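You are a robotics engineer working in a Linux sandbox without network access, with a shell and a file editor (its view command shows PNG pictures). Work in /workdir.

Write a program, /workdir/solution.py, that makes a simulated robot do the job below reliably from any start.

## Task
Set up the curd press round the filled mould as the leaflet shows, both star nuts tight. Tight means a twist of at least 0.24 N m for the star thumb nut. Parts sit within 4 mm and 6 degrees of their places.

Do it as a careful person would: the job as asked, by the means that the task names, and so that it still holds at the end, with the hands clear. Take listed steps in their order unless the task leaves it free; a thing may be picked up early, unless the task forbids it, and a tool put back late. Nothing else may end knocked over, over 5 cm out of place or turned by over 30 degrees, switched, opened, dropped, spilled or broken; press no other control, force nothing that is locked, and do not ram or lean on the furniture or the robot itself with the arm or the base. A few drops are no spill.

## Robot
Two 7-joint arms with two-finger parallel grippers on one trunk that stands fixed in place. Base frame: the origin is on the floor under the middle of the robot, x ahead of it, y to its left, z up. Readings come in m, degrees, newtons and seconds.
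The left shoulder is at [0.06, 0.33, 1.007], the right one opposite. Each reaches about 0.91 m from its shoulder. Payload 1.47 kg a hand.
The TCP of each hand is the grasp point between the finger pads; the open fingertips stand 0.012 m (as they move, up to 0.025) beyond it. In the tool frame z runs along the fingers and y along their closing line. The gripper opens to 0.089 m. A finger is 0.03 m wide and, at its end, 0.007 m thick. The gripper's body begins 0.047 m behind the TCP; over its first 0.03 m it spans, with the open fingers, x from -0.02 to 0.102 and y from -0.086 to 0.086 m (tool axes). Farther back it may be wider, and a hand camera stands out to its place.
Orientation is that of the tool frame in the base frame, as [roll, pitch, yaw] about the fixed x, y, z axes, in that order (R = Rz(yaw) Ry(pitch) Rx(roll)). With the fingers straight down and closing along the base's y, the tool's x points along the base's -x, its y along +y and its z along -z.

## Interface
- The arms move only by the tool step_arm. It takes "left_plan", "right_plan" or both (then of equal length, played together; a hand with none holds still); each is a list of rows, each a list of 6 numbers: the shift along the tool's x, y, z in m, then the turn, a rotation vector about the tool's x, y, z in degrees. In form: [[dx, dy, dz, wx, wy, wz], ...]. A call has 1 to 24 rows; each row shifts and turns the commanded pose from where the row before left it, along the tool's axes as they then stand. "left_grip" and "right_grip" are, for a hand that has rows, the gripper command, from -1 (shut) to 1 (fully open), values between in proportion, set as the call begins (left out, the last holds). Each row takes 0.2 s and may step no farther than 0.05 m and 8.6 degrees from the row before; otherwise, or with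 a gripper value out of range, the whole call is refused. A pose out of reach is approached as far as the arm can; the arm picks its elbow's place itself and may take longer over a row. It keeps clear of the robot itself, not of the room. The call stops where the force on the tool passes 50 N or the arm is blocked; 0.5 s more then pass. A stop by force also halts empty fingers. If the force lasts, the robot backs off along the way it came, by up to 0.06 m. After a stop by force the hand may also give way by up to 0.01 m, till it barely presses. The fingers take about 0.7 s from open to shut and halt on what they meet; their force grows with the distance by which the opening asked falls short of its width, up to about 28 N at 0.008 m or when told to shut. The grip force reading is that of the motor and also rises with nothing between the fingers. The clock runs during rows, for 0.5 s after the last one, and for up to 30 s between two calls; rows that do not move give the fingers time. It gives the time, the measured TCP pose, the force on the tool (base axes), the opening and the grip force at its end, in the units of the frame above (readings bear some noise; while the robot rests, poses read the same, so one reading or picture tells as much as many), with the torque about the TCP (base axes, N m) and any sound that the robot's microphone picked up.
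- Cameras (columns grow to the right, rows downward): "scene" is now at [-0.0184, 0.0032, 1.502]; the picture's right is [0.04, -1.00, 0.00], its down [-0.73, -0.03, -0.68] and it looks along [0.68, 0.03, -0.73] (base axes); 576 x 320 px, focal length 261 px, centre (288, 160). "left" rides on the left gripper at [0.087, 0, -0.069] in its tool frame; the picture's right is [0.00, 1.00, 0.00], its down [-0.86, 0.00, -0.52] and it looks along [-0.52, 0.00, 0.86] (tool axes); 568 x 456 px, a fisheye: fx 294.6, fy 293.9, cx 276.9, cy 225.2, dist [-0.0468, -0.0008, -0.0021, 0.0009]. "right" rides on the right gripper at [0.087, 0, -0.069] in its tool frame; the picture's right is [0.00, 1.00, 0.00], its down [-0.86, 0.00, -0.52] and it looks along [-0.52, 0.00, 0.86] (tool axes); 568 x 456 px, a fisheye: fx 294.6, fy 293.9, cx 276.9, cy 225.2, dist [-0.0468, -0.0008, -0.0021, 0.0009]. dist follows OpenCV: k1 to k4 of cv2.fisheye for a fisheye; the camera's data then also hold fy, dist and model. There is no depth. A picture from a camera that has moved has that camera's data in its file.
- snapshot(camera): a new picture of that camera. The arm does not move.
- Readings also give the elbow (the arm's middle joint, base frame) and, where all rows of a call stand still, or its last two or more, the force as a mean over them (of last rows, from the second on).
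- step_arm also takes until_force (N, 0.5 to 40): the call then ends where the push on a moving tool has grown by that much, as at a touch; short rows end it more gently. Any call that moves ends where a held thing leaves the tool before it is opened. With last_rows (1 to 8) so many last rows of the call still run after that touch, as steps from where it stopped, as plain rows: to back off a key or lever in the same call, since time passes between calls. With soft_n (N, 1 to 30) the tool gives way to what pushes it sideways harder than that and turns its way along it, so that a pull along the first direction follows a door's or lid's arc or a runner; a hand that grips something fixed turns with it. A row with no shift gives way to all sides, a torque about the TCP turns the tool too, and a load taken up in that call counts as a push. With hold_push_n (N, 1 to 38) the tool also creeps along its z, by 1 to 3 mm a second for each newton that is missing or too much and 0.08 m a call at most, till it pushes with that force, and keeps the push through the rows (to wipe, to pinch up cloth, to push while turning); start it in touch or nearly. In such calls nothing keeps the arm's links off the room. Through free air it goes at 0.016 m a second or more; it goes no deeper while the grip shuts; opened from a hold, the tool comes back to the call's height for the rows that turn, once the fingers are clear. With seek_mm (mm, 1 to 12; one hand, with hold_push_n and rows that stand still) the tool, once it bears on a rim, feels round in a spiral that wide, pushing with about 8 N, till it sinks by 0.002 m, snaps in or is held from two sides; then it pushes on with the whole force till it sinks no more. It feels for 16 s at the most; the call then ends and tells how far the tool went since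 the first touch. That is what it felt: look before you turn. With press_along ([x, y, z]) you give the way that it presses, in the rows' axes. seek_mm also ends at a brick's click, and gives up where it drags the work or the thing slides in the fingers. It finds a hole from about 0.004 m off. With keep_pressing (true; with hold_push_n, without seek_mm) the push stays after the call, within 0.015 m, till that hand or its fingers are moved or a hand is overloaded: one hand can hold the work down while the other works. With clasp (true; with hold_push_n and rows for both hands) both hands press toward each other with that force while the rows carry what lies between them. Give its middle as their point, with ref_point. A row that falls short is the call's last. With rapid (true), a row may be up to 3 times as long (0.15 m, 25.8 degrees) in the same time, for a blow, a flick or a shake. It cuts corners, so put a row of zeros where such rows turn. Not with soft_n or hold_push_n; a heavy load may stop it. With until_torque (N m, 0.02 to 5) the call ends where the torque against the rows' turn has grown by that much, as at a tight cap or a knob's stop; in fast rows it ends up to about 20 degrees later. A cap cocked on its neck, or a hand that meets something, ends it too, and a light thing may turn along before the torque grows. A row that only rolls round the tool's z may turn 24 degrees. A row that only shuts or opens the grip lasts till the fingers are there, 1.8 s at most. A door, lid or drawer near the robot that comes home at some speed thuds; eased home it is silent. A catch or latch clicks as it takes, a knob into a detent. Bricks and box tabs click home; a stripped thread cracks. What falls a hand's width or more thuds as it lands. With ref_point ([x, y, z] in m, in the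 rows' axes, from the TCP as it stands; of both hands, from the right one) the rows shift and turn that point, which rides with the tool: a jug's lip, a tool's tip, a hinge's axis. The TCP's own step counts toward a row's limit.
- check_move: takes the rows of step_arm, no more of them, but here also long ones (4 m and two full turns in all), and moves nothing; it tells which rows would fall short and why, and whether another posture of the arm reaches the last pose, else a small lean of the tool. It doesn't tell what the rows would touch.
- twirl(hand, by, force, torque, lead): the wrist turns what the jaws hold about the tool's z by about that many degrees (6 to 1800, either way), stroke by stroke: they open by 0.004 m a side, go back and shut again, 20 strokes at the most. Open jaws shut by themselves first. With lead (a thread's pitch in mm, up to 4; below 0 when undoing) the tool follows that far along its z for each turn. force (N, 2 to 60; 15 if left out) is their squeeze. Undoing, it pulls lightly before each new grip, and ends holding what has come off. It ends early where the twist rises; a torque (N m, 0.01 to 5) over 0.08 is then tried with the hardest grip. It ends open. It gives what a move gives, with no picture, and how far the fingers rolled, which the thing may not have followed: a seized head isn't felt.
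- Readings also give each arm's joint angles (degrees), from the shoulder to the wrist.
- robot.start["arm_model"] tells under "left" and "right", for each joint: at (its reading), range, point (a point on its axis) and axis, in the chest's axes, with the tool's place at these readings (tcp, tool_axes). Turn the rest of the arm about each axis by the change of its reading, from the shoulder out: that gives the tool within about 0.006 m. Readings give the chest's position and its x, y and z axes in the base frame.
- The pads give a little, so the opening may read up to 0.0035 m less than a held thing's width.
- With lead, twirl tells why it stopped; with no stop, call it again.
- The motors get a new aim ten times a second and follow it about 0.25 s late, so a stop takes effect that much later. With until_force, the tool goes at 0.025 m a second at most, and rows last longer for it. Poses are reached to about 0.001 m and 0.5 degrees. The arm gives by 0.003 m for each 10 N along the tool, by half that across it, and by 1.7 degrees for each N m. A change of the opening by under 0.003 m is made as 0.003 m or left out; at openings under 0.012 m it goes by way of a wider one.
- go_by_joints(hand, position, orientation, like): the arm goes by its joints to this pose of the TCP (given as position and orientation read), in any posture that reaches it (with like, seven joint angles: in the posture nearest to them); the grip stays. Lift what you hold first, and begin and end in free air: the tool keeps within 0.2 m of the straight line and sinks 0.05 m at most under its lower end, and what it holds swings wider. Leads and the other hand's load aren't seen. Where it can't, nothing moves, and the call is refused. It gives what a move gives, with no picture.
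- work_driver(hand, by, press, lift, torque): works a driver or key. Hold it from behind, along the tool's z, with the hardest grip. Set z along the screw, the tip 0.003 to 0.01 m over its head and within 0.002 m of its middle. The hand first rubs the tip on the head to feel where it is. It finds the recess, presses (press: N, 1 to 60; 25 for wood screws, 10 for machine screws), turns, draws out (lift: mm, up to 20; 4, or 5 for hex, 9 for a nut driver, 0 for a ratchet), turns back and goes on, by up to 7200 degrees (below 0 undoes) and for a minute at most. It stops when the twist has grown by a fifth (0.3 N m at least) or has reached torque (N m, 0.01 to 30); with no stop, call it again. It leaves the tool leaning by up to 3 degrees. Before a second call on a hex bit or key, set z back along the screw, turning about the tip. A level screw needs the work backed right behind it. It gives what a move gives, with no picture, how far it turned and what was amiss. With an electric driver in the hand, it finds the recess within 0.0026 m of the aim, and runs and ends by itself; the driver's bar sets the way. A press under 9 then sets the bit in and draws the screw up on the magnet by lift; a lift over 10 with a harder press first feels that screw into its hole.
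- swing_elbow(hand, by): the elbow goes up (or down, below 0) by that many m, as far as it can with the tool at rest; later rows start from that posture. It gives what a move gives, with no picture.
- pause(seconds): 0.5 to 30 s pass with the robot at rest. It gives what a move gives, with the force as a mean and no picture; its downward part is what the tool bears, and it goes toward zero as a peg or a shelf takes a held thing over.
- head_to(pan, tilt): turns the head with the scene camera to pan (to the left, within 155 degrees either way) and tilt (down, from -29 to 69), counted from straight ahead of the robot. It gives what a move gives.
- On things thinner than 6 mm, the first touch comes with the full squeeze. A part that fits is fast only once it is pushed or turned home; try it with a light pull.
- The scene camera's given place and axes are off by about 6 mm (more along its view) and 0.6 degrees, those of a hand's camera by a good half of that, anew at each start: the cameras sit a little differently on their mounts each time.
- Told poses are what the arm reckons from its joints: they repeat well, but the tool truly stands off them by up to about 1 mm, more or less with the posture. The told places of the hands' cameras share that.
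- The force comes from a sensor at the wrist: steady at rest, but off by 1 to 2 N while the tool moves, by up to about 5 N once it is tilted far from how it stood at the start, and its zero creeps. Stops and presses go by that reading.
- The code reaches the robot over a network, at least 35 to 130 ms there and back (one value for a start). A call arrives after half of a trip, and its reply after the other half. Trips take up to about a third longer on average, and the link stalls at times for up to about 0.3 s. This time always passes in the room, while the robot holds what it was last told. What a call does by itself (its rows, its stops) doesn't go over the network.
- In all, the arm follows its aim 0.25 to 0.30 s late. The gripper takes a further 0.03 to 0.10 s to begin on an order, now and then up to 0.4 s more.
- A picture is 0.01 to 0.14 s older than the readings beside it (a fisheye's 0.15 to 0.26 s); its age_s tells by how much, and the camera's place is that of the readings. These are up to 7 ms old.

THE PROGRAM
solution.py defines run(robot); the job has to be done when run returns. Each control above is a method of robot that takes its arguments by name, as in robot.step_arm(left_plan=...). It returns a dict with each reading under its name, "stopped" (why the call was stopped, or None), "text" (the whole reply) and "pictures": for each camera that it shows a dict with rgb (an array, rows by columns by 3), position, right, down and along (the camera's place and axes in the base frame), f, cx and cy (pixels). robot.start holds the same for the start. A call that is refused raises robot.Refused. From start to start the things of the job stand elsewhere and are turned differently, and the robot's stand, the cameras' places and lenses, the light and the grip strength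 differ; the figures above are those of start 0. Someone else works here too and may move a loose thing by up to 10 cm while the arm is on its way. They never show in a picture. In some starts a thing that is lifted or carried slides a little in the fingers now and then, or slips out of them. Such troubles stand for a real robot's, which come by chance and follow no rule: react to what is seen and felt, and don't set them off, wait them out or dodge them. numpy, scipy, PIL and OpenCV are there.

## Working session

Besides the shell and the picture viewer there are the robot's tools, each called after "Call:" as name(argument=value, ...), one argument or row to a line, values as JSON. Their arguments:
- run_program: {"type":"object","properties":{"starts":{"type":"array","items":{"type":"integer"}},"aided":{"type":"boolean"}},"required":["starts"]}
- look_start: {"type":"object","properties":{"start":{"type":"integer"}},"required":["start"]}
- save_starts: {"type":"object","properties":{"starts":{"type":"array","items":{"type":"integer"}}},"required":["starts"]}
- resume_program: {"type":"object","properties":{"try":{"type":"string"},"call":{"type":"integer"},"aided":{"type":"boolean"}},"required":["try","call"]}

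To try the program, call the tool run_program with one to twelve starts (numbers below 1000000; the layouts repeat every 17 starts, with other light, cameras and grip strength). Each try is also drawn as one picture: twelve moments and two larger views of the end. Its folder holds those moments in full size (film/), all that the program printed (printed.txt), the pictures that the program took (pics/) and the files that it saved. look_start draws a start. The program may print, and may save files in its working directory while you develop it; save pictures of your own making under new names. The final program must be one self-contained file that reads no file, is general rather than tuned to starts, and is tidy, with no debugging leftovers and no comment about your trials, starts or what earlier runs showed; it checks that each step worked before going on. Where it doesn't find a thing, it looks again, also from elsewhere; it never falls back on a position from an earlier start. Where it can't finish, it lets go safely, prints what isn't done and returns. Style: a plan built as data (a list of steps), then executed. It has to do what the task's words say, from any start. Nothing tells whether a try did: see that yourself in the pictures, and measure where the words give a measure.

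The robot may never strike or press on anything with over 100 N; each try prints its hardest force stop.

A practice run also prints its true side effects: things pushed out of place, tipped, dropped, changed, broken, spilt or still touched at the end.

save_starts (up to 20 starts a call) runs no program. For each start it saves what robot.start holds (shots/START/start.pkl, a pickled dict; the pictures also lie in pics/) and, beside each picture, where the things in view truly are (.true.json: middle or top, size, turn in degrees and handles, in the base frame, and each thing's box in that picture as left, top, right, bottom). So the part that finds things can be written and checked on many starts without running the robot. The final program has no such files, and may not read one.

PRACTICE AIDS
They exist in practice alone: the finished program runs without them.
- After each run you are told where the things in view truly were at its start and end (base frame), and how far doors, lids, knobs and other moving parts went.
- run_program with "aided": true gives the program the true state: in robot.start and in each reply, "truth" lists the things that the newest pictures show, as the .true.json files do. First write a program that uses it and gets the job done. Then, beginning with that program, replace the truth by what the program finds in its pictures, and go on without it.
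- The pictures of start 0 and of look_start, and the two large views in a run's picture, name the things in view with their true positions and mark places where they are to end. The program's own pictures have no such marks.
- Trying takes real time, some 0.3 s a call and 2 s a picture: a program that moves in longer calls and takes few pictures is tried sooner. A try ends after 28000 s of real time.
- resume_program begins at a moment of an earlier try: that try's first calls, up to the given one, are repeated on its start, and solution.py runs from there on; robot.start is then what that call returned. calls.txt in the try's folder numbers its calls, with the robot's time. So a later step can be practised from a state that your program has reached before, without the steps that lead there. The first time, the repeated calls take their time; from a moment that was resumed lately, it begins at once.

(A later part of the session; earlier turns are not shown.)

```bash
cd /workdir && cat src/d_scene.py src/e_planning.py
```

```text
# ---------------------------------------------------------------- finding the parts

CELL = 0.0025
TABLE_XS, TABLE_YS = np.arange(0.48, 0.96, CELL), np.arange(-0.7, 0.7, CELL)
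FLOORS = {"board": TABLE_TOP, "base": BOARD_TOP}
ROCKING = ("bar", "collar", "nut")
LEAST_LIKENESS = 0.3


def colour_shares(part, views, others):
    """For each point of the part's body that is in sight, how likely it is to show the part's colour."""
    points = carry(part.pose, part.shape.core)
    return np.concatenate([sample(view.colours[part.shape.colour], view.project(points)[None])
                           [0, view.sees(points, screens(part, view.eye, others))] for view in views])


def likeness(part, views, others):
    """How much the pictures look like the part in its pose (0 to 1), and the weight of that evidence."""
    shares = colour_shares(part, views, others)
    colour, (agreement, length) = np.sqrt(shares.sum() / (len(shares) + 3)), match(part, views, others)
    return colour * agreement, colour * (agreement - 0.2) * length


def facing(part, views, most=3):
    """The views that show the part best."""
    framed = [view for view in views if view.frames(view.project(part.middle))]
    return sorted(framed, key=lambda view: norm(view.eye - part.middle))[:most]


@dataclass
class Find:
    pose: np.ndarray
    likeness: float
    evidence: float


class Scene:
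    """What is known of the parts."""

    def __init__(self):
        self.parts = []

    def named(self, kind):
        return [part for part in self.parts if part.kind == kind]

    def besides(self, *parts):
        return [other for other in self.parts if other not in parts]

    @property
    def press(self):
        """The base and the parts that are seated on it."""
        return self.named("base") + [part for part in self.parts if part.seated]

    @property
    def loose(self):
        return self.besides(*self.named("board"), *self.press)

    @property
    def back(self):
        """The x of the board's far edge, behind which stand the leaflet and other people's things."""
        return min((board.pose[0, 3] + board.shape.half[0, 0] for board in self.named("board")), default=TABLE_XS[-1])

    def level(self, points, kind=None):
        """The height of the surface, of table, board or press, that a part of that kind would lie on at each point."""
        level = np.full(points.shape[:-1], FLOORS.get(kind, TABLE_TOP))
        for floor in self.named("board") + self.press if kind not in FLOORS else []:
            local, shape = carry(inverse(floor.pose), points), floor.shape
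            for prism in np.flatnonzero((shape.half.max(1) > 0.02) & (shape.wall > 0.02)):
                over = shape.section(local[..., :2] - shape.at[prism], prism) < -0.002 * (floor.kind != "board")
                level = np.where(over, np.maximum(level, floor.pose[2, 3] + shape.top[prism]), level)
        return level

    def hovering(self, part):
        """How far the part is above the height at which it would rest."""
        points = carry(part.pose, part.shape.rims)
        return (points[:, 2] - self.level(points, part.kind)).min()

    def resting(self, part):
        """The pose of the part stood upright on what is under it."""
        standing = Part(part.kind, upright(part.middle, bearing(part.pose[:3, 0])))
        return shifted(standing.pose, -UP * self.hovering(standing))

    def bare_board(self):
        """Points where the board's own colour is to be seen; till it is found, the middle of the table's front."""
        points = lattice(TABLE_XS[::3], TABLE_YS[::3], BOARD_TOP).reshape(-1, 3)
        if self.parts:
            return points[np.abs(self.level(points) - BOARD_TOP) < 0.003]
        return points[(np.abs(points[:, :2] - [0.725, -0.045]) < [0.135, 0.315]).all(1)]

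    def hints(self, part, views):
        """Upright poses where the pictures show a patch of the part's colour and size, the likeliest first."""
        shape = part.shape
        ground = lattice(TABLE_XS, TABLE_YS, 0.0)
        ground[..., 2] = self.level(ground, part.kind)
        points = ground + UP * shape.top[shape.half.prod(1).argmax()]
        shares = weights = 0
        for view in views:
            pixels = view.project(points)
            weight = sample(view.free, pixels) * (0.25 / norm(points - view.eye, axis=2)) ** 4
            shares, weights = shares + weight * sample(view.colours[shape.colour], pixels), weights + weight
        patch = (shares / (weights + 0.02)).astype(np.float32)
        line = np.arange(-int(shape.radius / CELL) - 4, int(shape.radius / CELL) + 5) * CELL
        yaws = np.arange(0, 180, 4) if shape.period == 180 and part.kind != "board" else [0]
        responses = []
        for yaw in yaws:
            local = carry(upright((0, 0, 0), -yaw), lattice(line, line, 0))
            outside = shape.section(local[..., None, :2] - shape.at).min(-1)
            inside, rim = outside < 0, (outside > 0.003) & (outside < 0.01)
            stencil = inside / inside.sum() - 0.6 * rim / rim.sum()
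            responses.append(cv2.filter2D(patch, -1, stencil, borderType=cv2.BORDER_CONSTANT))
        possible = self.level(ground) > TABLE_TOP if part.kind == "base" else ground[..., 0] < self.back
        best, turns = np.max(responses, 0) * possible, np.argmax(responses, 0)
        while best.max() > 0.12:
            spot = np.unravel_index(best.argmax(), best.shape)
            hint = Part(part.kind, upright(ground[spot], yaws[turns[spot]]))
            yield shifted(hint.pose, -UP * self.hovering(hint) * (not shape.tumbles))
            best[norm((ground - ground[spot])[..., :2], axis=2) < 1.3 * shape.radius] = 0

    def attitudes(self, guess, views, others):
        """The likeliest tilted, lying or overturned poses of a part near a guess."""
        trials = []
        for tilt in range(15, 91 if guess.shape.reversible else 181, 15):
            for way in np.linspace(0, 360, 1 + int(20 * np.sin(np.radians(tilt))), endpoint=False):
                trial = Part(guess.kind, turned(guess.pose, tilt * toward(way), guess.middle))
                trial.pose = shifted(trial.pose, -UP * self.hovering(trial))
                trials.append((sweep(trial, views, others, 0.005 + guess.shape.bound / 3, spins(trial)[::2], stride=2), trial))
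        return [trial for _, trial in sorted(trials, key=lambda find: -find[0])[:12]]

    def refine(self, trial, views, others, reach):
        """Fits a part to the pictures near its pose, and stands it on its floor if it is all but standing there."""
        sweep(trial, views, others, reach, spins(trial))
        fit([trial], views, others, FREE if len(views) > 1 and trial.kind not in FLOORS else LEVEL)
        if trial.shape.reversible and trial.tilt > 90:
            trial.pose = trial.pose @ trial.shape.flip
        standing = Part(trial.kind, upright(trial.middle - UP * trial.shape.height / 2, bearing(trial.pose[:3, 0])))
        lean = np.abs(carry(standing.pose, trial.shape.points) - carry(trial.pose, trial.shape.points))[:, 2].max()
        gap = self.hovering(standing)
        if lean < 0.002 + trial.shape.radius / 30 and abs(gap) < 0.004:
            trial.pose = shifted(standing.pose, -UP * gap)
            fit([trial], views, others, LEVEL, (3, 2, 2))

    def weigh(self, trial, views, others):
        """A find, with its evidence lessened if it hovers or lies upside down."""
        like, evidence = likeness(trial, views, others)
        evidence *= max(0.7, 1 - (self.hovering(trial) / 0.008) ** 2) * np.interp(trial.tilt, (0, 5, 110, 140), (1.05, 1, 1, 0.85))
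        return Find(trial.pose, like, evidence)

    def find(self, part, views, thorough=False):
        """Seeks the part all over the pictures; gives its best find and those of other attitudes, best first."""
        others, spots = self.besides(part), []
        former = [part.pose] if part.pose is not None else []
        for start in itertools.chain(former, itertools.islice(self.hints(part, views), 4)):
            trial = Part(part.kind, start)
            shown = facing(trial, views)
            if shown and not trial.collides(others):
                colour = colour_shares(trial, shown, others).sum() / len(shown)
                self.refine(trial, shown, others, 0.008 + part.shape.height / 10)
                spots.append((colour, start, shown, [self.weigh(trial, shown, others)]))
        if part.shape.tumbles and (thorough or all(finds[0].likeness < 0.5 for *_, finds in spots)):
            tried = []
            for colour, start, shown, finds in sorted(spots, key=lambda spot: -spot[0] - 100 * spot[3][0].likeness):
                guess = Part(part.kind, upright(Part(part.kind, start).middle - UP * part.shape.height / 2))
                if colour > 20 and len(tried) < 2 and all(norm(guess.middle - middle) > 0.008 for middle in tried):
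                    tried.append(guess.middle)
                    for trial in self.attitudes(guess, shown, others):
                        self.refine(trial, shown, others, 0.004)
                        finds.append(self.weigh(trial, shown, others))
        ranked = [sorted(finds, key=lambda find: -find.evidence) for *_, finds in spots]
        ranked = [finds for finds in ranked if finds[0].likeness > LEAST_LIKENESS and not Part(part.kind, finds[0].pose).collides(others)]
        best = max(ranked, key=lambda finds: finds[0].likeness * min(1, finds[0].evidence / 60) + 0.2 * sum(
            norm(finds[0].pose[:3, 3] - start[:3, 3]) < 2 * part.shape.bound for start in former), default=[])
        nearby = [find for finds in ranked for find in finds if norm(find.pose[:3, 3] - best[0].pose[:3, 3]) < 2.2 * part.shape.bound]
        return sorted(nearby, key=lambda find: -find.evidence)

    def track_press(self, views, freedom=LEVEL):
        """Fits the press, as one, to the pictures; gives how well it agrees with them."""
        base, firm = self.press[0], [part for part in self.press if part.kind not in ROCKING]
        before = base.pose
        fit(firm, views, self.parts, freedom, (6, 4, 3, 2, 2))
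        for part in self.press[len(firm):]:
            part.pose = base.pose @ inverse(before) @ part.pose
        agreements, lengths = np.transpose([match(part, views, self.parts) for part in firm])
        return agreements @ lengths / lengths.sum()

    def move_press(self, frame):
        """Gives the base that pose and takes along the parts on it."""
        move = frame @ inverse(self.press[0].pose)
        for part in self.press:
            part.pose = move @ part.pose

    def find_press(self, views):
        """Seeks the press where it was, where its colour shows, and further afield; tells whether it is found."""
        base = self.press[0]
        former, best = base.pose, (LEAST_LIKENESS, base.pose)
        for start in [former, *itertools.islice(self.hints(base, views), 2), *shifted(former, 0.02 * spiral(np.arange(1, 30)))]:
            self.move_press(min(equivalents(base.shape, start), key=lambda frame: norm(turn_of(frame @ inverse(former)))))
            trial, shown = Part(base.kind, base.pose), facing(base, views)
            if shown and best[0] < 0.45:
                for reach, widest in ((0.025, 24), (0.008, 4)):
                    sweep(trial, shown, self.press[1:], reach, np.outer(np.linspace(-widest, widest, 17), UP))
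                    self.move_press(trial.pose)
                best = max(best, (self.track_press(shown), base.pose), key=lambda find: find[0])
        self.move_press(best[1])
        return best[0] > LEAST_LIKENESS

    def absent(self, part, views):
        """Whether the pictures show the part's place without the part."""
        shares = colour_shares(part, views, self.parts)
        return len(shares) > 0.7 * len(part.shape.core) and shares.mean() < 0.2


# ---------------------------------------------------------------- reach, clearance, grasps and routes

SHOULDERS = {"left": np.array([0.06, 0.33, 1.007]), "right": np.array([0.06, -0.33, 1.007])}
UPPER_ARM, FOREARM = 0.2977, 0.3513
LONGEST_STRETCH, WIDEST_TWIST, LEAST_BEND = 0.635, 158, 17
EASY_GAP, ROUTE_GAP = 0.009, 0.02
LIFT, SAFE_X = 0.045, 0.6
FILLED = ("mould",)
METRES_PER_UNIT = np.array([1, 1, 1, 0.003, 0.004, 0.004])


@dataclass(frozen=True)
class Hold:
    """A way to hold a part: its width there, the play left on opening and the sites (x, y, heading) on it.

    lows are heights of the fingers' lowest point over the part's underside. Sites and lows are listed
    best first. A tilted pad touches the part at pad from its middle.
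    """
    width: float
    play: float
    lows: tuple
    best_tilt: float
    sites: tuple = ((0, 0, 0),)
    tilts: range = range(-30, 71, 10)
    pad: float = -0.008

    def tool(self, site, low, tilt):
        """The tool's pose in the part's frame."""
        touch = np.array([self.pad * np.clip(tilt / 25, -1, 1), 0, finger_reach(self.width) - 0.0035])
        height = low + 0.0035 + (0.0115 + touch[0] * np.sign(tilt)) * abs(np.sin(np.radians(tilt)))
        return tool_at([*site[:2], height, site[2], tilt, 0]) @ pose(-touch)


HOLDS = {
    "tray": [Hold(0.0028, 0.014, (0.0055,), 0, tuple((x, 0.0583, heading) for x in (0, 0.02, -0.02) for heading in (0, 180)))],
    "stand": [Hold(0.0081, 0.012, (0.0095, 0.013), 0, ((0, 0.0468, 0), (0, 0.0468, 180)))],
    "mould": [Hold(0.085, 0.004, (0.04,), 10)],
    "follower": [Hold(0.022, 0.012, (0.013, 0.018, 0.022), 10)],
    "block": [Hold(0.0415, 0.012, (0.016, 0.022), 10)],
    "bar": [Hold(0.032, 0.012, (0.0025,), 20, tuple((x, 0, 0) for x in (0, 0.025, -0.025)), range(-15, 61, 5))],
    "collar": [Hold(0.018, 0.012, (0.002, 0.005), 20), Hold(0.018, 0.012, (-0.011,), 0, tilts=range(55, 76, 5), pad=0.006)],
    "nut": [Hold(0.036, 0.012, (0.004, 0.008), 20)],
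}


@dataclass
class Grasp:
    """The tool's pose in a part's frame, the opening that frees the part, and how far it falls when freed."""
    part: Part
    tool: np.ndarray
    width: float
    opening: float
    fall: float

    @property
    def balls(self):
        """The hand with the part in it, as balls in the tool frame."""
        points = carry(inverse(self.tool), np.vstack([self.part.shape.rims[::2], self.part.shape.core[::3]]))
        return np.vstack([hand_balls(self.width), np.c_[points, np.zeros(len(points))]])


def grasps_on(part):
    """All grasps on a part, each with a cost for how much less sure it is than the best."""
    frame = part.shape.flip if part.overturned else pose()
    for hold in HOLDS[part.kind]:
        for site, low, tilt in itertools.product(hold.sites, hold.lows, hold.tilts):
            cost = ((tilt - hold.best_tilt) / 35) ** 2 + 0.6 * hold.lows.index(low) + 25 * abs(site[0])
            yield cost, Grasp(part, frame @ hold.tool(site, low, tilt), hold.width, hold.width + hold.play, max(0.002 - low, 0))


def equivalents(shape, frame):
    """The poses in which a shape fills the same room as in the given one."""
    yaws = np.array([0, 180]) if shape.period == 180 else bearing(frame[2, :3]) + np.arange(0, 360, 10)
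    frames = frame @ upright((0, 0, 0), yaws)
    return np.vstack([frames, frames @ shape.flip]) if shape.reversible else frames


class Arm:
    """What one arm can reach, and how it gets there without touching anything."""

    def __init__(self, side, scene):
        self.side, self.scene, self.shoulder = side, scene, SHOULDERS[side]
        self.outward = np.sign(self.shoulder[1])

    def limb(self, tools):
        """The wrist's place and the forearm's direction at each tool pose, with the elbow up."""
        behind, axis = carry(tools, (0, 0, -0.2466)), tools[..., :3, 2]
        forearm = behind - self.shoulder
        for _ in range(2):
            wrist = behind - 0.076 * across(forearm, axis)
            line, stretch = wrist - self.shoulder, norm(wrist - self.shoulder, axis=-1, keepdims=True)
            droop = 0.2225 + np.arccos(np.clip((stretch ** 2 + FOREARM ** 2 - UPPER_ARM ** 2) / (2 * stretch * FOREARM), -1, 1))
            forearm = np.cos(droop) * line / stretch + np.sin(droop) * across(-UP, line / stretch)
        return wrist, forearm

    def stretch(self, tools):
        return norm(self.limb(tools)[0] - self.shoulder, axis=-1)

    def wrist_angles(self, tools):
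        """The size of the forearm's roll, the wrist's bend (below 0 if folded over) and the size of the hand's roll."""
        (wrist, forearm), axis = self.limb(tools), tools[..., :3, 2]
        side = np.sign(((tools[..., :3, 3] - wrist) * across(forearm, axis)).sum(-1))
        return (angle_between(across(axis, forearm), across(self.shoulder - wrist, forearm)),
                side * angle_between(axis, forearm), angle_between(across(forearm, axis), tools[..., :3, 0]))

    def twist(self, tools):
        return wrap(bearing(tools[..., :3, 0]) - bearing(tools[..., :3, 3] - self.shoulder))

    def station(self, tool):
        """The tool's station, with the heading counted so that the wrist need not pass its stop."""
        station = station_of(tool)
        station[3] = bearing(tool[:3, 3] - self.shoulder) + self.twist(tool)
        return station

    def reaches(self, tools, allowance=0.0):
        """Which tool poses are in reach without the wrist folding over; the allowance widens the limits."""
        (forearm_roll, bend, hand_roll), give = self.wrist_angles(tools), 700 * allowance
        within = (self.stretch(tools) < LONGEST_STRETCH + allowance) & (forearm_roll < 145 + give) & (bend > LEAST_BEND + forearm_roll / 12 - give)
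        within &= np.maximum(np.abs(self.twist(tools)), hand_roll) < WIDEST_TWIST + give
        return within & (tools[..., 2, 2] < -0.2) & (tools[..., 1, 3] * self.outward > -0.27 - allowance) & (tools[..., 0, 3] > 0.33)

    def clearance(self, tools, balls, obstacles):
        """The least gap, at each tool pose, between the balls with the forearm and the obstacles with the room."""
        wrist, forearm = self.limb(tools)
        forearm = wrist[..., None, :] - forearm[..., None, :] * np.array([[0], [0.07], [0.14]])
        centres = np.concatenate([carry(tools, balls[:, :3]), forearm], -2)
        radii = np.r_[balls[:, 3], 0.055, 0.055, 0.055]
        gaps = np.minimum(centres[..., 2] - TABLE_TOP, self.scene.back + 0.02 - centres[..., 0])
        for part in obstacles:
            local, shape = carry(inverse(part.pose), centres), part.shape
            near = (np.hypot(local[..., 0], local[..., 1]) < shape.radius + radii + 0.04) & (local[..., 2] < shape.height + radii + 0.04)
            gaps[near] = np.minimum(gaps[near], shape.distance(local[near]))
        return np.minimum((gaps - radii).min(-1), 0.04)

    def descent_costs(self, tools, height, grasp, obstacles, margin=0.003):
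        """The cost of going straight down from a height to each tool pose and working the fingers there."""
        rises = np.r_[0, 0.008, np.linspace(0.018, height, 2 + int(height / 0.03))]
        paths = shifted(tools[:, None], np.outer(rises, UP))
        costs, able = np.full(len(tools), np.inf), self.reaches(paths, -margin).all(1)
        gaps = self.clearance(paths[able], hand_balls(grasp.opening), obstacles)
        shut = self.clearance(tools[able], finger_balls(grasp.width), obstacles)
        tightness = np.maximum(EASY_GAP - gaps[:, 1:].min(1), 0) / 0.004
        strain = np.maximum(self.stretch(paths[able, -1]) - 0.61, 0) / 0.03 + (self.twist(tools[able]) / 130) ** 2
        costs[able] = np.where(np.minimum(gaps.min(1), shut) > margin / 2, tightness ** 2 + strain, np.inf)
        return costs

    def taking_costs(self, tools, grasp, obstacles):
        """The cost of taking a part at each tool pose; the hand must not meet the part on its way down."""
        costs, balls = self.descent_costs(tools, LIFT, grasp, obstacles), hand_balls(grasp.opening)
        able = np.isfinite(costs)
        centres = carry(shifted(tools[able, None], np.outer([0, 0.008, 0.016, 0.025], UP)), balls[:, :3])
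        gaps = (grasp.part.distance(centres) - balls[:, 3]).min((1, 2))
        costs[able] += np.where(gaps > 0.001, (station_of(tools[able])[:, 5] / 20) ** 2, np.inf)
        return costs

    def viewpoints(self, part):
        """Tool poses from which to see a part closely, each the best addition to those before it."""
        distances = 0.145 + 0.8 * part.shape.bound + np.array([0, 0.04, 0.09])
        glances = np.array([-33, 0, 33]) * (1 - 4 * part.shape.bound)
        grid = itertools.product(distances, range(-60, 61, 30), (5, 20, 35, 50), glances, (0, 0.7 * glances[2]))
        distance, swerve, tilt, aside, ahead = np.transpose(list(grid))
        tools = tool_at(np.c_[np.zeros((len(tilt), 3)), bearing(part.middle - self.shoulder) + swerve, tilt, 0 * tilt])
        looks = Rotation.from_euler("xy", np.c_[aside, ahead - CAMERA_DIP], degrees=True).apply(UP)
        rays = np.einsum("nij,nj->ni", tools[:, :3, :3], looks)
        eyes = part.middle - rays * distance[:, None]
        tools = shifted(tools, eyes - carry(tools, CAMERA_PLACE))
        able = self.reaches(tools, -0.005) & (self.wrist_angles(tools)[0] < 70)
        able[able] = self.clearance(tools[able], hand_balls(FULL_OPENING), self.scene.parts) > ROUTE_GAP + 0.005
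        worth = np.abs(rays @ part.pose[:3, 2]) - 7 * distance - np.abs(swerve) / 150 - ((tilt - 20) / 50) ** 2 - np.hypot(aside, ahead) / 300
        worth[~able] = -np.inf
        points = carry(part.pose, part.shape.points[::4])
        for i in np.flatnonzero(able):
            hidden = [other.hides(points, eyes[i]) for other in screens(part, eyes[i], self.scene.parts[1:])]
            worth[i] -= 2 * np.any(hidden, 0).mean()
        novelty = np.zeros(len(worth))
        while np.isfinite(worth.max()):
            best = (worth + novelty).argmax()
            yield tools[best]
            apart = angle_between(rays, rays[best])
            novelty = np.minimum(novelty if novelty.any() else 1.3, apart / 30)
            worth[apart < 10] = -np.inf

    def route(self, start, goal, obstacles, grasp=None, opening=FULL_OPENING, seed=0):
        """Legs from one tool pose to another, each as the station where it ends and its least gap; none if there is no way.

        An empty hand travels high. A part is carried low and well inside the table's edge, and level if it is filled.
        """
        ends, balls = np.array([self.station(start), self.station(goal)]), grasp.balls if grasp else hand_balls(opening)
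        end_gaps = self.clearance(tool_at(ends), balls, obstacles)
        allowance = max(0.003, self.stretch(tool_at(ends)).max() - LONGEST_STRETCH + 0.001)

        def gaps(stations):
            tools, away = tool_at(stations), norm((stations[:, None] - ends) * METRES_PER_UNIT, axis=2)
            needed = np.minimum((0.8 * end_gaps - 0.0005 + 0.2 * np.maximum(away - 0.03, 0)).min(1), ROUTE_GAP)
            gap = self.clearance(tools, balls, obstacles)
            return np.where((gap >= needed) & self.reaches(tools, allowance), gap, -np.inf)

        chance = np.random.default_rng(seed)
        escapes = [(0, up) for up in (0.025, 0.05, 0.08, 0.12, 0.16, 0.2)] + list(itertools.product((-0.06, -0.13), (0.01, 0.05, 0.11)))
        nodes = (ends[:, None] + np.array(escapes) @ np.eye(6)[[0, 2]]).reshape(-1, 6)
        shares = chance.uniform(-0.2, 1.2, (300, 2)).clip(0, 1)[:, [0, 0, 0, 1, 1, 1]]
        strays = chance.normal((-0.03, 0, 0.05, 0, 0, 0), (0.06, 0.06, 0.07, 20, 0, 0), (300, 6)) * chance.uniform(0.2, 1.5, (300, 1))
        strays += ends[0] + shares * (ends[1] - ends[0])
        if not grasp or grasp.part.kind not in FILLED:
            strays[::2, 4] *= chance.uniform(-0.3, 1, 150).clip(0)
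        if grasp:
            strays[::3, 2] = ends[:, 2].min() + chance.uniform(0, 0.02, 100)
        nodes = np.vstack([nodes, strays])
        nodes = np.vstack([ends, nodes[np.isfinite(gaps(nodes)) & (nodes[:, 2] < 1.12)][:140]])
        steps = (nodes[:, None] - nodes) * METRES_PER_UNIT
        if grasp:
            risk = (np.maximum(nodes[:, 2] - ends[:, 2].min(), 0) + np.maximum(SAFE_X - nodes[:, 0], 0)) / 0.04
        else:
            risk = 2 * np.clip((0.89 - nodes[:, 2]) / 0.08, 0, 1)
        costs, risks = 0.04 + norm(steps, axis=2) + np.abs(steps[..., 4]), (risk[:, None] + risk) * norm(steps[..., :2], axis=2)
        checked = {}
        for care in np.repeat((1, 0.3, 0), (150, 100, 450)):
            before = dijkstra(costs + care * risks, indices=1, return_predecessors=True)[1]
            if before[0] < 0:
                break
            legs = [(0, before[0])]
            while legs[-1][1] != 1:
                legs.append((legs[-1][1], before[legs[-1][1]]))
            for a, b in set(legs) - set(checked):
                checked[a, b] = gaps(np.linspace(nodes[a], nodes[b], 3 + int(norm(steps[a, b]) / 0.01))).min()
                if np.isinf(checked[a, b]):
                    costs[a, b] = costs[b, a] = np.inf
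            if all(np.isfinite(checked[leg]) for leg in legs):
                return [(nodes[b], checked[a, b]) for a, b in legs]
        return []


@dataclass
class Transfer:
    """An arm, its grasp, and the tool's poses where it takes the part and where it lets go."""
    arm: Arm
    grasp: Grasp
    take: np.ndarray
    leave: np.ndarray


def plan_transfer(arms, part, goal, hover, obstacles):
    """The easiest way to bring a part to a goal, coming down on it from a height; None if there is none."""
    options, starts, goals = [], equivalents(part.shape, part.pose), equivalents(part.shape, goal)
    for arm, (cost, grasp) in itertools.product(arms, grasps_on(part)):
        takes, leaves = starts @ grasp.tool, shifted(goals @ grasp.tool, UP * grasp.fall)
        taking = arm.taking_costs(takes, grasp, obstacles)
        if np.isfinite(taking).any():
            leaving = arm.descent_costs(leaves, hover - grasp.fall, grasp, obstacles)
            costs = cost + taking[:, None] + leaving + np.abs(arm.twist(takes)[:, None] - arm.twist(leaves)) / 400
            i, j = np.unravel_index(costs.argmin(), costs.shape)
            if np.isfinite(costs[i, j]):
                options.append((costs[i, j], Transfer(arm, replace(grasp, tool=inverse(part.pose) @ takes[i]), takes[i], leaves[j])))
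    for _, transfer in sorted(options, key=lambda option: option[0])[:8]:
        ends = shifted(transfer.take, UP * LIFT), shifted(transfer.leave, UP * (hover - transfer.grasp.fall))
        if transfer.arm.route(*ends, obstacles, transfer.grasp):
            return transfer
    return None
```

```bash
cd /workdir && cat src/f_hands.py
```

```text
# ---------------------------------------------------------------- moving the hands

ROWS_PER_CALL = 24
FASTEST_PACE, CARRYING_PACE, FEELING_PACE = 0.04, 0.025, 0.0025
USUAL_BOARD_SHADE = np.float32([0.16, 0.26, 5])


class Hand(Arm):
    """An arm with its gripper and camera. aim is the pose commanded, tool the pose measured; a pace is in m a row."""

    def __init__(self, robot, side, scene):
        super().__init__(side, scene)
        self.robot, self.grasp, self.squeezing = robot, None, False
        self.mount, self.board_shade = pose(), USUAL_BOARD_SHADE
        self.rest = tool_at([0.38, 0.52 * self.outward, 1.09, 0, 0, 0])
        self.read(robot.start)
        self.aim = self.tool

    @property
    def obstacles(self):
        return self.scene.besides(self.grasp and self.grasp.part)

    @property
    def miss(self):
        return norm((self.tool - self.aim)[:3, 3])

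    def read(self, reply):
        axes = Rotation.from_euler("xyz", reply[f"{self.side}_orientation"], degrees=True).as_matrix()
        self.tool, self.opening = pose(reply[f"{self.side}_position"], axes), reply[f"{self.side}_opening"]
        self.force, self.torque = np.array(reply[f"{self.side}_force"]), np.array(reply[f"{self.side}_wrist_torque"])
        joints, line = reply[f"{self.side}_joint angles"], self.limb(self.tool)[0] - self.shoulder
        swivel = angle_between(np.cross(line, reply[f"{self.side}_elbow"] - self.shoulder), np.cross(line, UP))
        self.awry = swivel > 40 or joints[5] < 5 or max(abs(joints[0]), abs(joints[4])) > 130
        if self.grasp:
            self.grasp.part.pose = self.tool @ inverse(self.grasp.tool)

    def check_hold(self):
        if self.grasp and self.opening < 0.4 * self.grasp.width:
            part, self.grasp = self.grasp.part, None
            part.pose = self.scene.resting(part)
            raise Trouble(f"the {part.kind} slipped out of the fingers")

    def wait(self, seconds):
        self.read(self.robot.pause(seconds=seconds))
        self.check_hold()

    def play(self, tools, opening=None, **options):
        """Leads the tool through the poses, one a row; gives the reason if it was stopped on the way."""
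        if opening is not None:
            self.squeezing = opening == 0
            options[f"{self.side}_grip"] = float(np.clip(2 * opening / FULL_OPENING - 1, -1, 1))
        for first in range(0, len(tools), ROWS_PER_CALL):
            poses = np.concatenate([[self.aim], tools[first:first + ROWS_PER_CALL]])
            steps = inverse(poses[:-1]) @ poses[1:]
            options[f"{self.side}_plan"] = np.c_[steps[:, :3, 3], turn_of(steps)].round(6).tolist()
            reply = self.robot.step_arm(**options)
            self.read(reply)
            self.aim = self.tool if reply["stopped"] else poses[-1]
            if reply["stopped"] and "left the tool" in reply["stopped"]:
                self.wait(1)
            self.check_hold()
            if reply["stopped"]:
                return reply["stopped"]
        return None

    def slide(self, station, pace, **options):
        """Goes straight to a station, making up for a small drift; gives the reason if it did not get there."""
        for _ in range(2):
            start = self.station(self.aim)
            rows = max(norm(station[:3] - start[:3]) / pace, np.abs(station[3:] - start[3:]).sum() / min(8, 300 * pace))
            stop = self.play(tool_at(np.linspace(start, station, int(rows) + 2)[1:]), **options)
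            if self.miss > 0.0035:
                self.wait(1)
            if stop or self.miss <= 0.0035:
                return stop
            far, self.aim = self.miss > 0.015, self.tool
            if far:
                break
        return "the arm fell short"

    def rise(self, height, pace=0.006, **options):
        return self.slide(self.station(shifted(self.aim, UP * height)), pace, **options)

    def sink(self, depth, force):
        """Goes down gently till the push has grown by the force; tells whether it has."""
        return bool(self.rise(-depth, FEELING_PACE, until_force=force))

    def seek(self):
        """Feels round for the seat on whose rim the held part bears, and presses it in."""
        self.play([self.aim] * 3, hold_push_n=4, seek_mm=5, press_along=(-UP @ self.aim[:3, :3]).round(4).tolist())
        self.aim = self.tool

    def travel(self, goal):
        """Goes to a tool pose by a way that keeps clear of everything."""
        routes = (self.route(self.aim, goal, self.obstacles, self.grasp, self.opening, seed) for seed in range(4))
        legs = next(filter(None, routes), None)
        if not legs:
            raise Trouble(f"the {self.side} hand found no clear way")
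        for station, gap in legs:
            stop = self.slide(station, np.clip(1.2 * gap, 0.008, CARRYING_PACE if self.grasp else FASTEST_PACE))
            if stop:
                raise Trouble(f"the {self.side} hand was stopped: {stop}")

    def settle(self, goal):
        """Brings the measured pose to a goal close by."""
        for share in (1, 0.7, 0.7, 0.7):
            shift, spin = (goal - self.tool)[:3, 3], turn_of(goal @ inverse(self.tool))
            if norm(shift[:2]) < 0.0004 and abs(shift[2]) < 0.0015 and norm(spin) < 0.4:
                break
            self.slide(self.station(nudged(self.aim, share * np.r_[shift, spin], self.aim[:3, 3])), 0.008)
        self.aim = pose(self.tool[:3, 3], self.aim[:3, :3])

    def set_fingers(self, opening):
        """Opens or shuts the fingers; gives the change of the force on the tool."""
        before = self.force
        self.play([self.aim], opening)
        return self.force - before

    def look(self):
        self.wait(0.5)
        view = View(self.robot.snapshot(camera=self.side)["pictures"][self.side], self.tool, self.opening, self.mount)
        points = self.scene.bare_board()
        self.board_shade = view.balance(points[view.sees(points, self.scene.parts[1:])], self.board_shade)
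        return view

    def unfold(self):
        """Takes the arm from any posture into its resting one with the elbow up."""
        self.rise(max(1.04 - self.aim[2, 3], 0), 0.02)
        station = station_of(self.tool)
        self.play(tool_at(np.linspace(station, [min(station[0], 0.4), station[1], 1.1, *station[3:]], 12)[1:]))
        swing = -self.outward * bearing(self.rest[:3, 3] - self.shoulder)
        self.read(self.robot.go_by_joints(hand=self.side, position=self.rest[:3, 3].tolist(), orientation=[180, 0, 0],
                                          like=[swing, 0, 0, 100, 0, 80, swing]))
        self.aim = self.tool

    def park(self):
        if norm(self.tool[:3, 3] - self.rest[:3, 3]) > 0.01:
            self.travel(self.rest)

    def retire(self):
        """Takes the arm to its resting place and posture, straight up and back if no other way is found."""
        with contextlib.suppress(Trouble):
            self.park()
        self.unfold()
```

```bash
cd /workdir && sed -n 1,250p src/g_job.py
```

```text
# ---------------------------------------------------------------- the job

LANDMARKS = ("board", "base", "bar", "mould", "tray", "follower")
SMALL_PARTS = ("stand", "block", "nut", "nut", "collar", "collar")
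SURVEY_STATIONS = ((0.58, 0.46, 1.05, 20), (0.6, 0.29, 1.03, 20), (0.58, 0.12, 1.06, 20), (0.66, 0.13, 1.02, 15))
ATTEMPTS = 9
PITCH, FREE_TURNS, TIGHT, CLAMPED_HEIGHT = 0.00125, 5.5, 0.35, 0.167
FIRST_DEPTH = 0.005
YIELD = 0.0001
STROKE_ROW, ROWS_PER_LOBE = 360 / 42, 6
TURNING = Hold(0.036, 0.011, (-0.003,), 0, tilts=range(0, 51, 10))


@dataclass(frozen=True)
class Seat:
    """A part's place: how far along the rods' line and how high over the base's underside, how deep the
    part enters it, and by how much its height may be off when it is home.

    The way in is sought first by light probes, each at another spot, and then by seeks, which feel round under pressure.
    """
    kind: str
    offset: float
    height: float
    entry: float
    slack: float = 0.004
    probes: int = 0
    seeks: int = 3

    @property
    def hover(self):
        return max(self.entry + 0.012, 0.03)


class Job:
    def __init__(self, robot):
        self.scene = Scene()
        self.hands = [Hand(robot, side, self.scene) for side in ("left", "right")]
        self.hand = self.hands[0]
        self.errors = Trouble, robot.Refused, ValueError
        self.surveys, self.turns, self.in_doubt = 0, collections.Counter(), False

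    def use(self, hand):
        """Makes a hand the working one, with the other out of its way."""
        if hand is not self.hand:
            self.hand.park()
        self.hand = hand
        return hand

    def recover(self):
        """Leaves the working hand empty and at rest."""
        hand = self.hand
        if hand.grasp:
            with contextlib.suppress(*self.errors):
                self.put_aside()
        if hand.grasp:
            hand.sink(hand.aim[2, 3] - TABLE_TOP, 3)
            self.release(LIFT)
        if hand.squeezing:
            hand.set_fingers(hand.opening + 0.011)
        if hand.clearance(hand.aim[None], hand_balls(hand.opening), self.scene.parts)[0] < 0.008:
            hand.rise(0.03, until_force=6)
        hand.retire()

    def persist(self, action, *arguments):
        """Repeats an action, starting afresh after each trouble, till it tells that its aim is met."""
        reason = "it never came right"
        for _ in range(ATTEMPTS):
            try:
                if self.hand.awry and self.scene.parts:
                    self.hand.retire()
                if self.in_doubt and action is not Job.survey:
                    self.resurvey()
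                if action(self, *arguments):
                    return
            except self.errors as trouble:
                reason, self.in_doubt = str(trouble), bool(self.scene.parts)
                print(f"Trying again: {reason}.")
                with contextlib.suppress(*self.errors):
                    self.recover()
        raise Trouble(reason)

    # ---- looking

    def overview(self):
        """Pictures of the whole board from above by each hand, from other places each time."""
        swerve, views = (0, 25, -25)[self.surveys % 3], {}
        self.surveys += 1
        for hand in sorted(self.hands, key=lambda hand: hand is not self.hand):
            self.use(hand).set_fingers(FULL_OPENING)
            views[hand] = []
            for x, y, z, tilt in SURVEY_STATIONS:
                hand.travel(tool_at([x + abs(swerve) / 2000, y * hand.outward - 0.03, z, swerve, tilt, 0]))
                views[hand].append(hand.look())
        return views

    def discover(self, kinds, views):
        for kind in kinds:
            part = Part(kind, None)
            finds = self.scene.find(part, views)
            if not finds:
                raise Trouble(f"the {kind} was not found")
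            part.pose = finds[0].pose
            self.scene.parts.append(part)

    def get_ready(self):
        for hand in self.hands:
            hand.unfold()
        return True

    def survey(self):
        """Calibrates the hands' cameras and finds all parts."""
        views = self.overview()
        self.scene.parts.clear()
        fingers = {hand: spot_fingers(views[hand]) for hand in self.hands}
        for kinds in (LANDMARKS, SMALL_PARTS):
            for hand in self.hands:
                hand.mount = calibrate(fingers[hand], views[hand], self.scene.parts)
            self.discover(kinds, sum(views.values(), []))
        self.in_doubt = False
        return True

    def resurvey(self):
        """Finds the press and the loose parts again after something has moved."""
        scene, views = self.scene, sum(self.overview().values(), [])
        if not scene.find_press(views):
            raise Trouble("the press was not found again")
        for part in sorted(scene.loose, key=lambda part: not scene.absent(part, views)):
            finds = scene.find(part, views)
            if finds and (norm(finds[0].pose[:3, 3] - part.pose[:3, 3]) > 0.012 or scene.absent(part, views)):
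                part.pose = finds[0].pose
        self.in_doubt = False

    def close_views(self, part):
        """Yields ever more close pictures of a part, all those taken so far each time."""
        views = []
        for hand in sorted(self.hands, key=lambda hand: norm(hand.shoulder - part.middle) - 0.12 * (hand is self.hand)):
            for tool in hand.viewpoints(part):
                self.use(hand)
                if hand.route(hand.aim, tool, hand.obstacles):
                    if hand.opening < FULL_OPENING - 0.003 and hand.clearance(hand.aim[None], hand_balls(FULL_OPENING), hand.obstacles) < 0.005:
                        hand.travel(tool)
                    hand.set_fingers(FULL_OPENING)
                    hand.travel(tool)
                    views.append(hand.look())
                    yield views
        if len(views) < 2:
            raise Trouble(f"the {part.kind} can't be seen closely")
        yield views

    def examine(self, part):
        """Finds out exactly how a part and its neighbours lie."""
        scene = self.scene
        for _ in range(4):
            expected = part.middle
            for views in itertools.islice(self.close_views(part), 2, 5):
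                finds = scene.find(part, views, thorough=True)
                rivals = [find for find in finds if angle_between(find.pose[:3, 2], finds[0].pose[:3, 2]) > 25]
                if not rivals or part.shape.reversible or rivals[0].evidence < 0.9 * finds[0].evidence:
                    break
            if finds:
                part.pose = finds[0].pose
            near = [other for other in scene.loose if other is not part and norm(other.middle - expected) < 0.2]
            if not finds or any(scene.absent(other, views) for other in near):
                self.resurvey()
            elif norm(part.middle - expected) < 0.03:
                for other in near:
                    if norm(other.middle - part.middle) < other.shape.bound + part.shape.bound + 0.04:
                        scene.refine(other, views, scene.parts, 0.003)
                return views
        raise Trouble(f"the {part.kind} was not found again")

    def sight(self, part):
        """Takes a last look from above at a part that the hand is about to take."""
        views, others = [self.hand.look()], self.scene.besides(part)
        sweep(part, views, others, min(0.003, part.shape.sure_reach))
        fit([part], views, others, (0.002, 0.002, 0, 0, 0, 0))
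        if likeness(part, views, others)[0] < LEAST_LIKENESS:
            raise Trouble(f"the {part.kind} is no longer where it was")

    def follow_held(self, view):
        """Fits the held part's pose in the fingers to a picture."""
        grasp = self.hand.grasp
        fit_held(grasp.part, view, self.hand.obstacles)
        grasp.tool = inverse(grasp.part.pose) @ view.tool

    # ---- taking and putting

    def take(self, transfer):
        hand, grasp, part = self.use(transfer.arm), transfer.grasp, transfer.grasp.part
        hand.set_fingers(grasp.opening)
        hand.travel(shifted(transfer.take, UP * LIFT))
        self.sight(part)
        hand.settle(shifted(part.pose @ grasp.tool, UP * LIFT))
        hand.sink(LIFT, 4)
        if hand.tool[2, 3] - transfer.take[2, 3] > 0.003:
            raise Trouble(f"the fingers met something on their way to the {part.kind}")
        hand.set_fingers(0)
        if abs(hand.opening - grasp.width) > min(0.005, 0.6 * grasp.width):
            hand.set_fingers(grasp.opening)
            raise Trouble(f"the fingers did not get a good hold of the {part.kind}")
        hand.grasp = grasp
        self.withdraw(LIFT)
        self.follow_held(hand.look())

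    def withdraw(self, height):
        """Lifts the held part; if it is caught, it is left where it is."""
        hand, kind, low = self.hand, self.hand.grasp.part.kind, self.hand.aim[2, 3]
        if all(hand.rise(low + height - hand.aim[2, 3], until_force=4) for _ in range(2)):
            hand.sink(hand.aim[2, 3] - low, 3)
            self.release(LIFT)
            raise Trouble(f"the {kind} is caught")

    def approach(self, goal, hover, like):
        """The tool's pose over a goal for the held part, turned as near to a given pose as can be."""
        hand, grasp = self.hand, self.hand.grasp
        leaves = shifted(equivalents(grasp.part.shape, goal) @ grasp.tool, UP * grasp.fall)
        costs = hand.descent_costs(shifted(leaves, UP * 0.003), hover - grasp.fall - 0.003, grasp, hand.obstacles, -0.003)
        costs += norm(turn_of(leaves @ inverse(like)), axis=1) / 10
        if np.isinf(costs.min()):
            raise Trouble(f"the {grasp.part.kind} can't be put in its place as it is held")
        return shifted(leaves[costs.argmin()], UP * (hover - grasp.fall))

    def release(self, height):
        hand, grasp = self.hand, self.hand.grasp
        hand.grasp = None
        grasp.part.pose = shifted(grasp.part.pose, -UP * grasp.fall)
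        hand.set_fingers(grasp.opening)
        hand.rise(height - grasp.fall)

    def place_of(self, seat):
        """The pose of a part in its seat: on the middle of what carries it, leaning to the press's own middle."""
        place, carrier = self.scene.press[0].pose @ pose((seat.offset, 0, seat.height)), self.scene.press[-1]
        if seat.kind not in ROCKING:
            astray = (carrier.pose - place)[:3, 3] * [1, 1, 0]
            place = shifted(place, astray * max(0, 1 - 0.0007 / (norm(astray) + 1e-9)))
        return place

    def line_up(self, seat, probe):
        """Holds the part over its seat, going by pictures that show both; later probes lie on a spiral round it."""
        hand = self.hand
        aside = upright(0.0011 * spiral(probe), 0.4 * np.sin(2 * probe))
        for _ in range(3):
            view = hand.look()
            self.follow_held(view)
            if self.scene.track_press([view], (0.004, 0.004, 0.0005, 0, 0, 2)) < LEAST_LIKENESS:
                raise Trouble("the press is no longer where it was")
            place = self.place_of(seat) @ aside
            miss = norm((hand.grasp.part.middle - place[:3, 3])[:2])
            hand.settle(self.approach(place, seat.hover, hand.tool))
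            if miss < 0.002:
```

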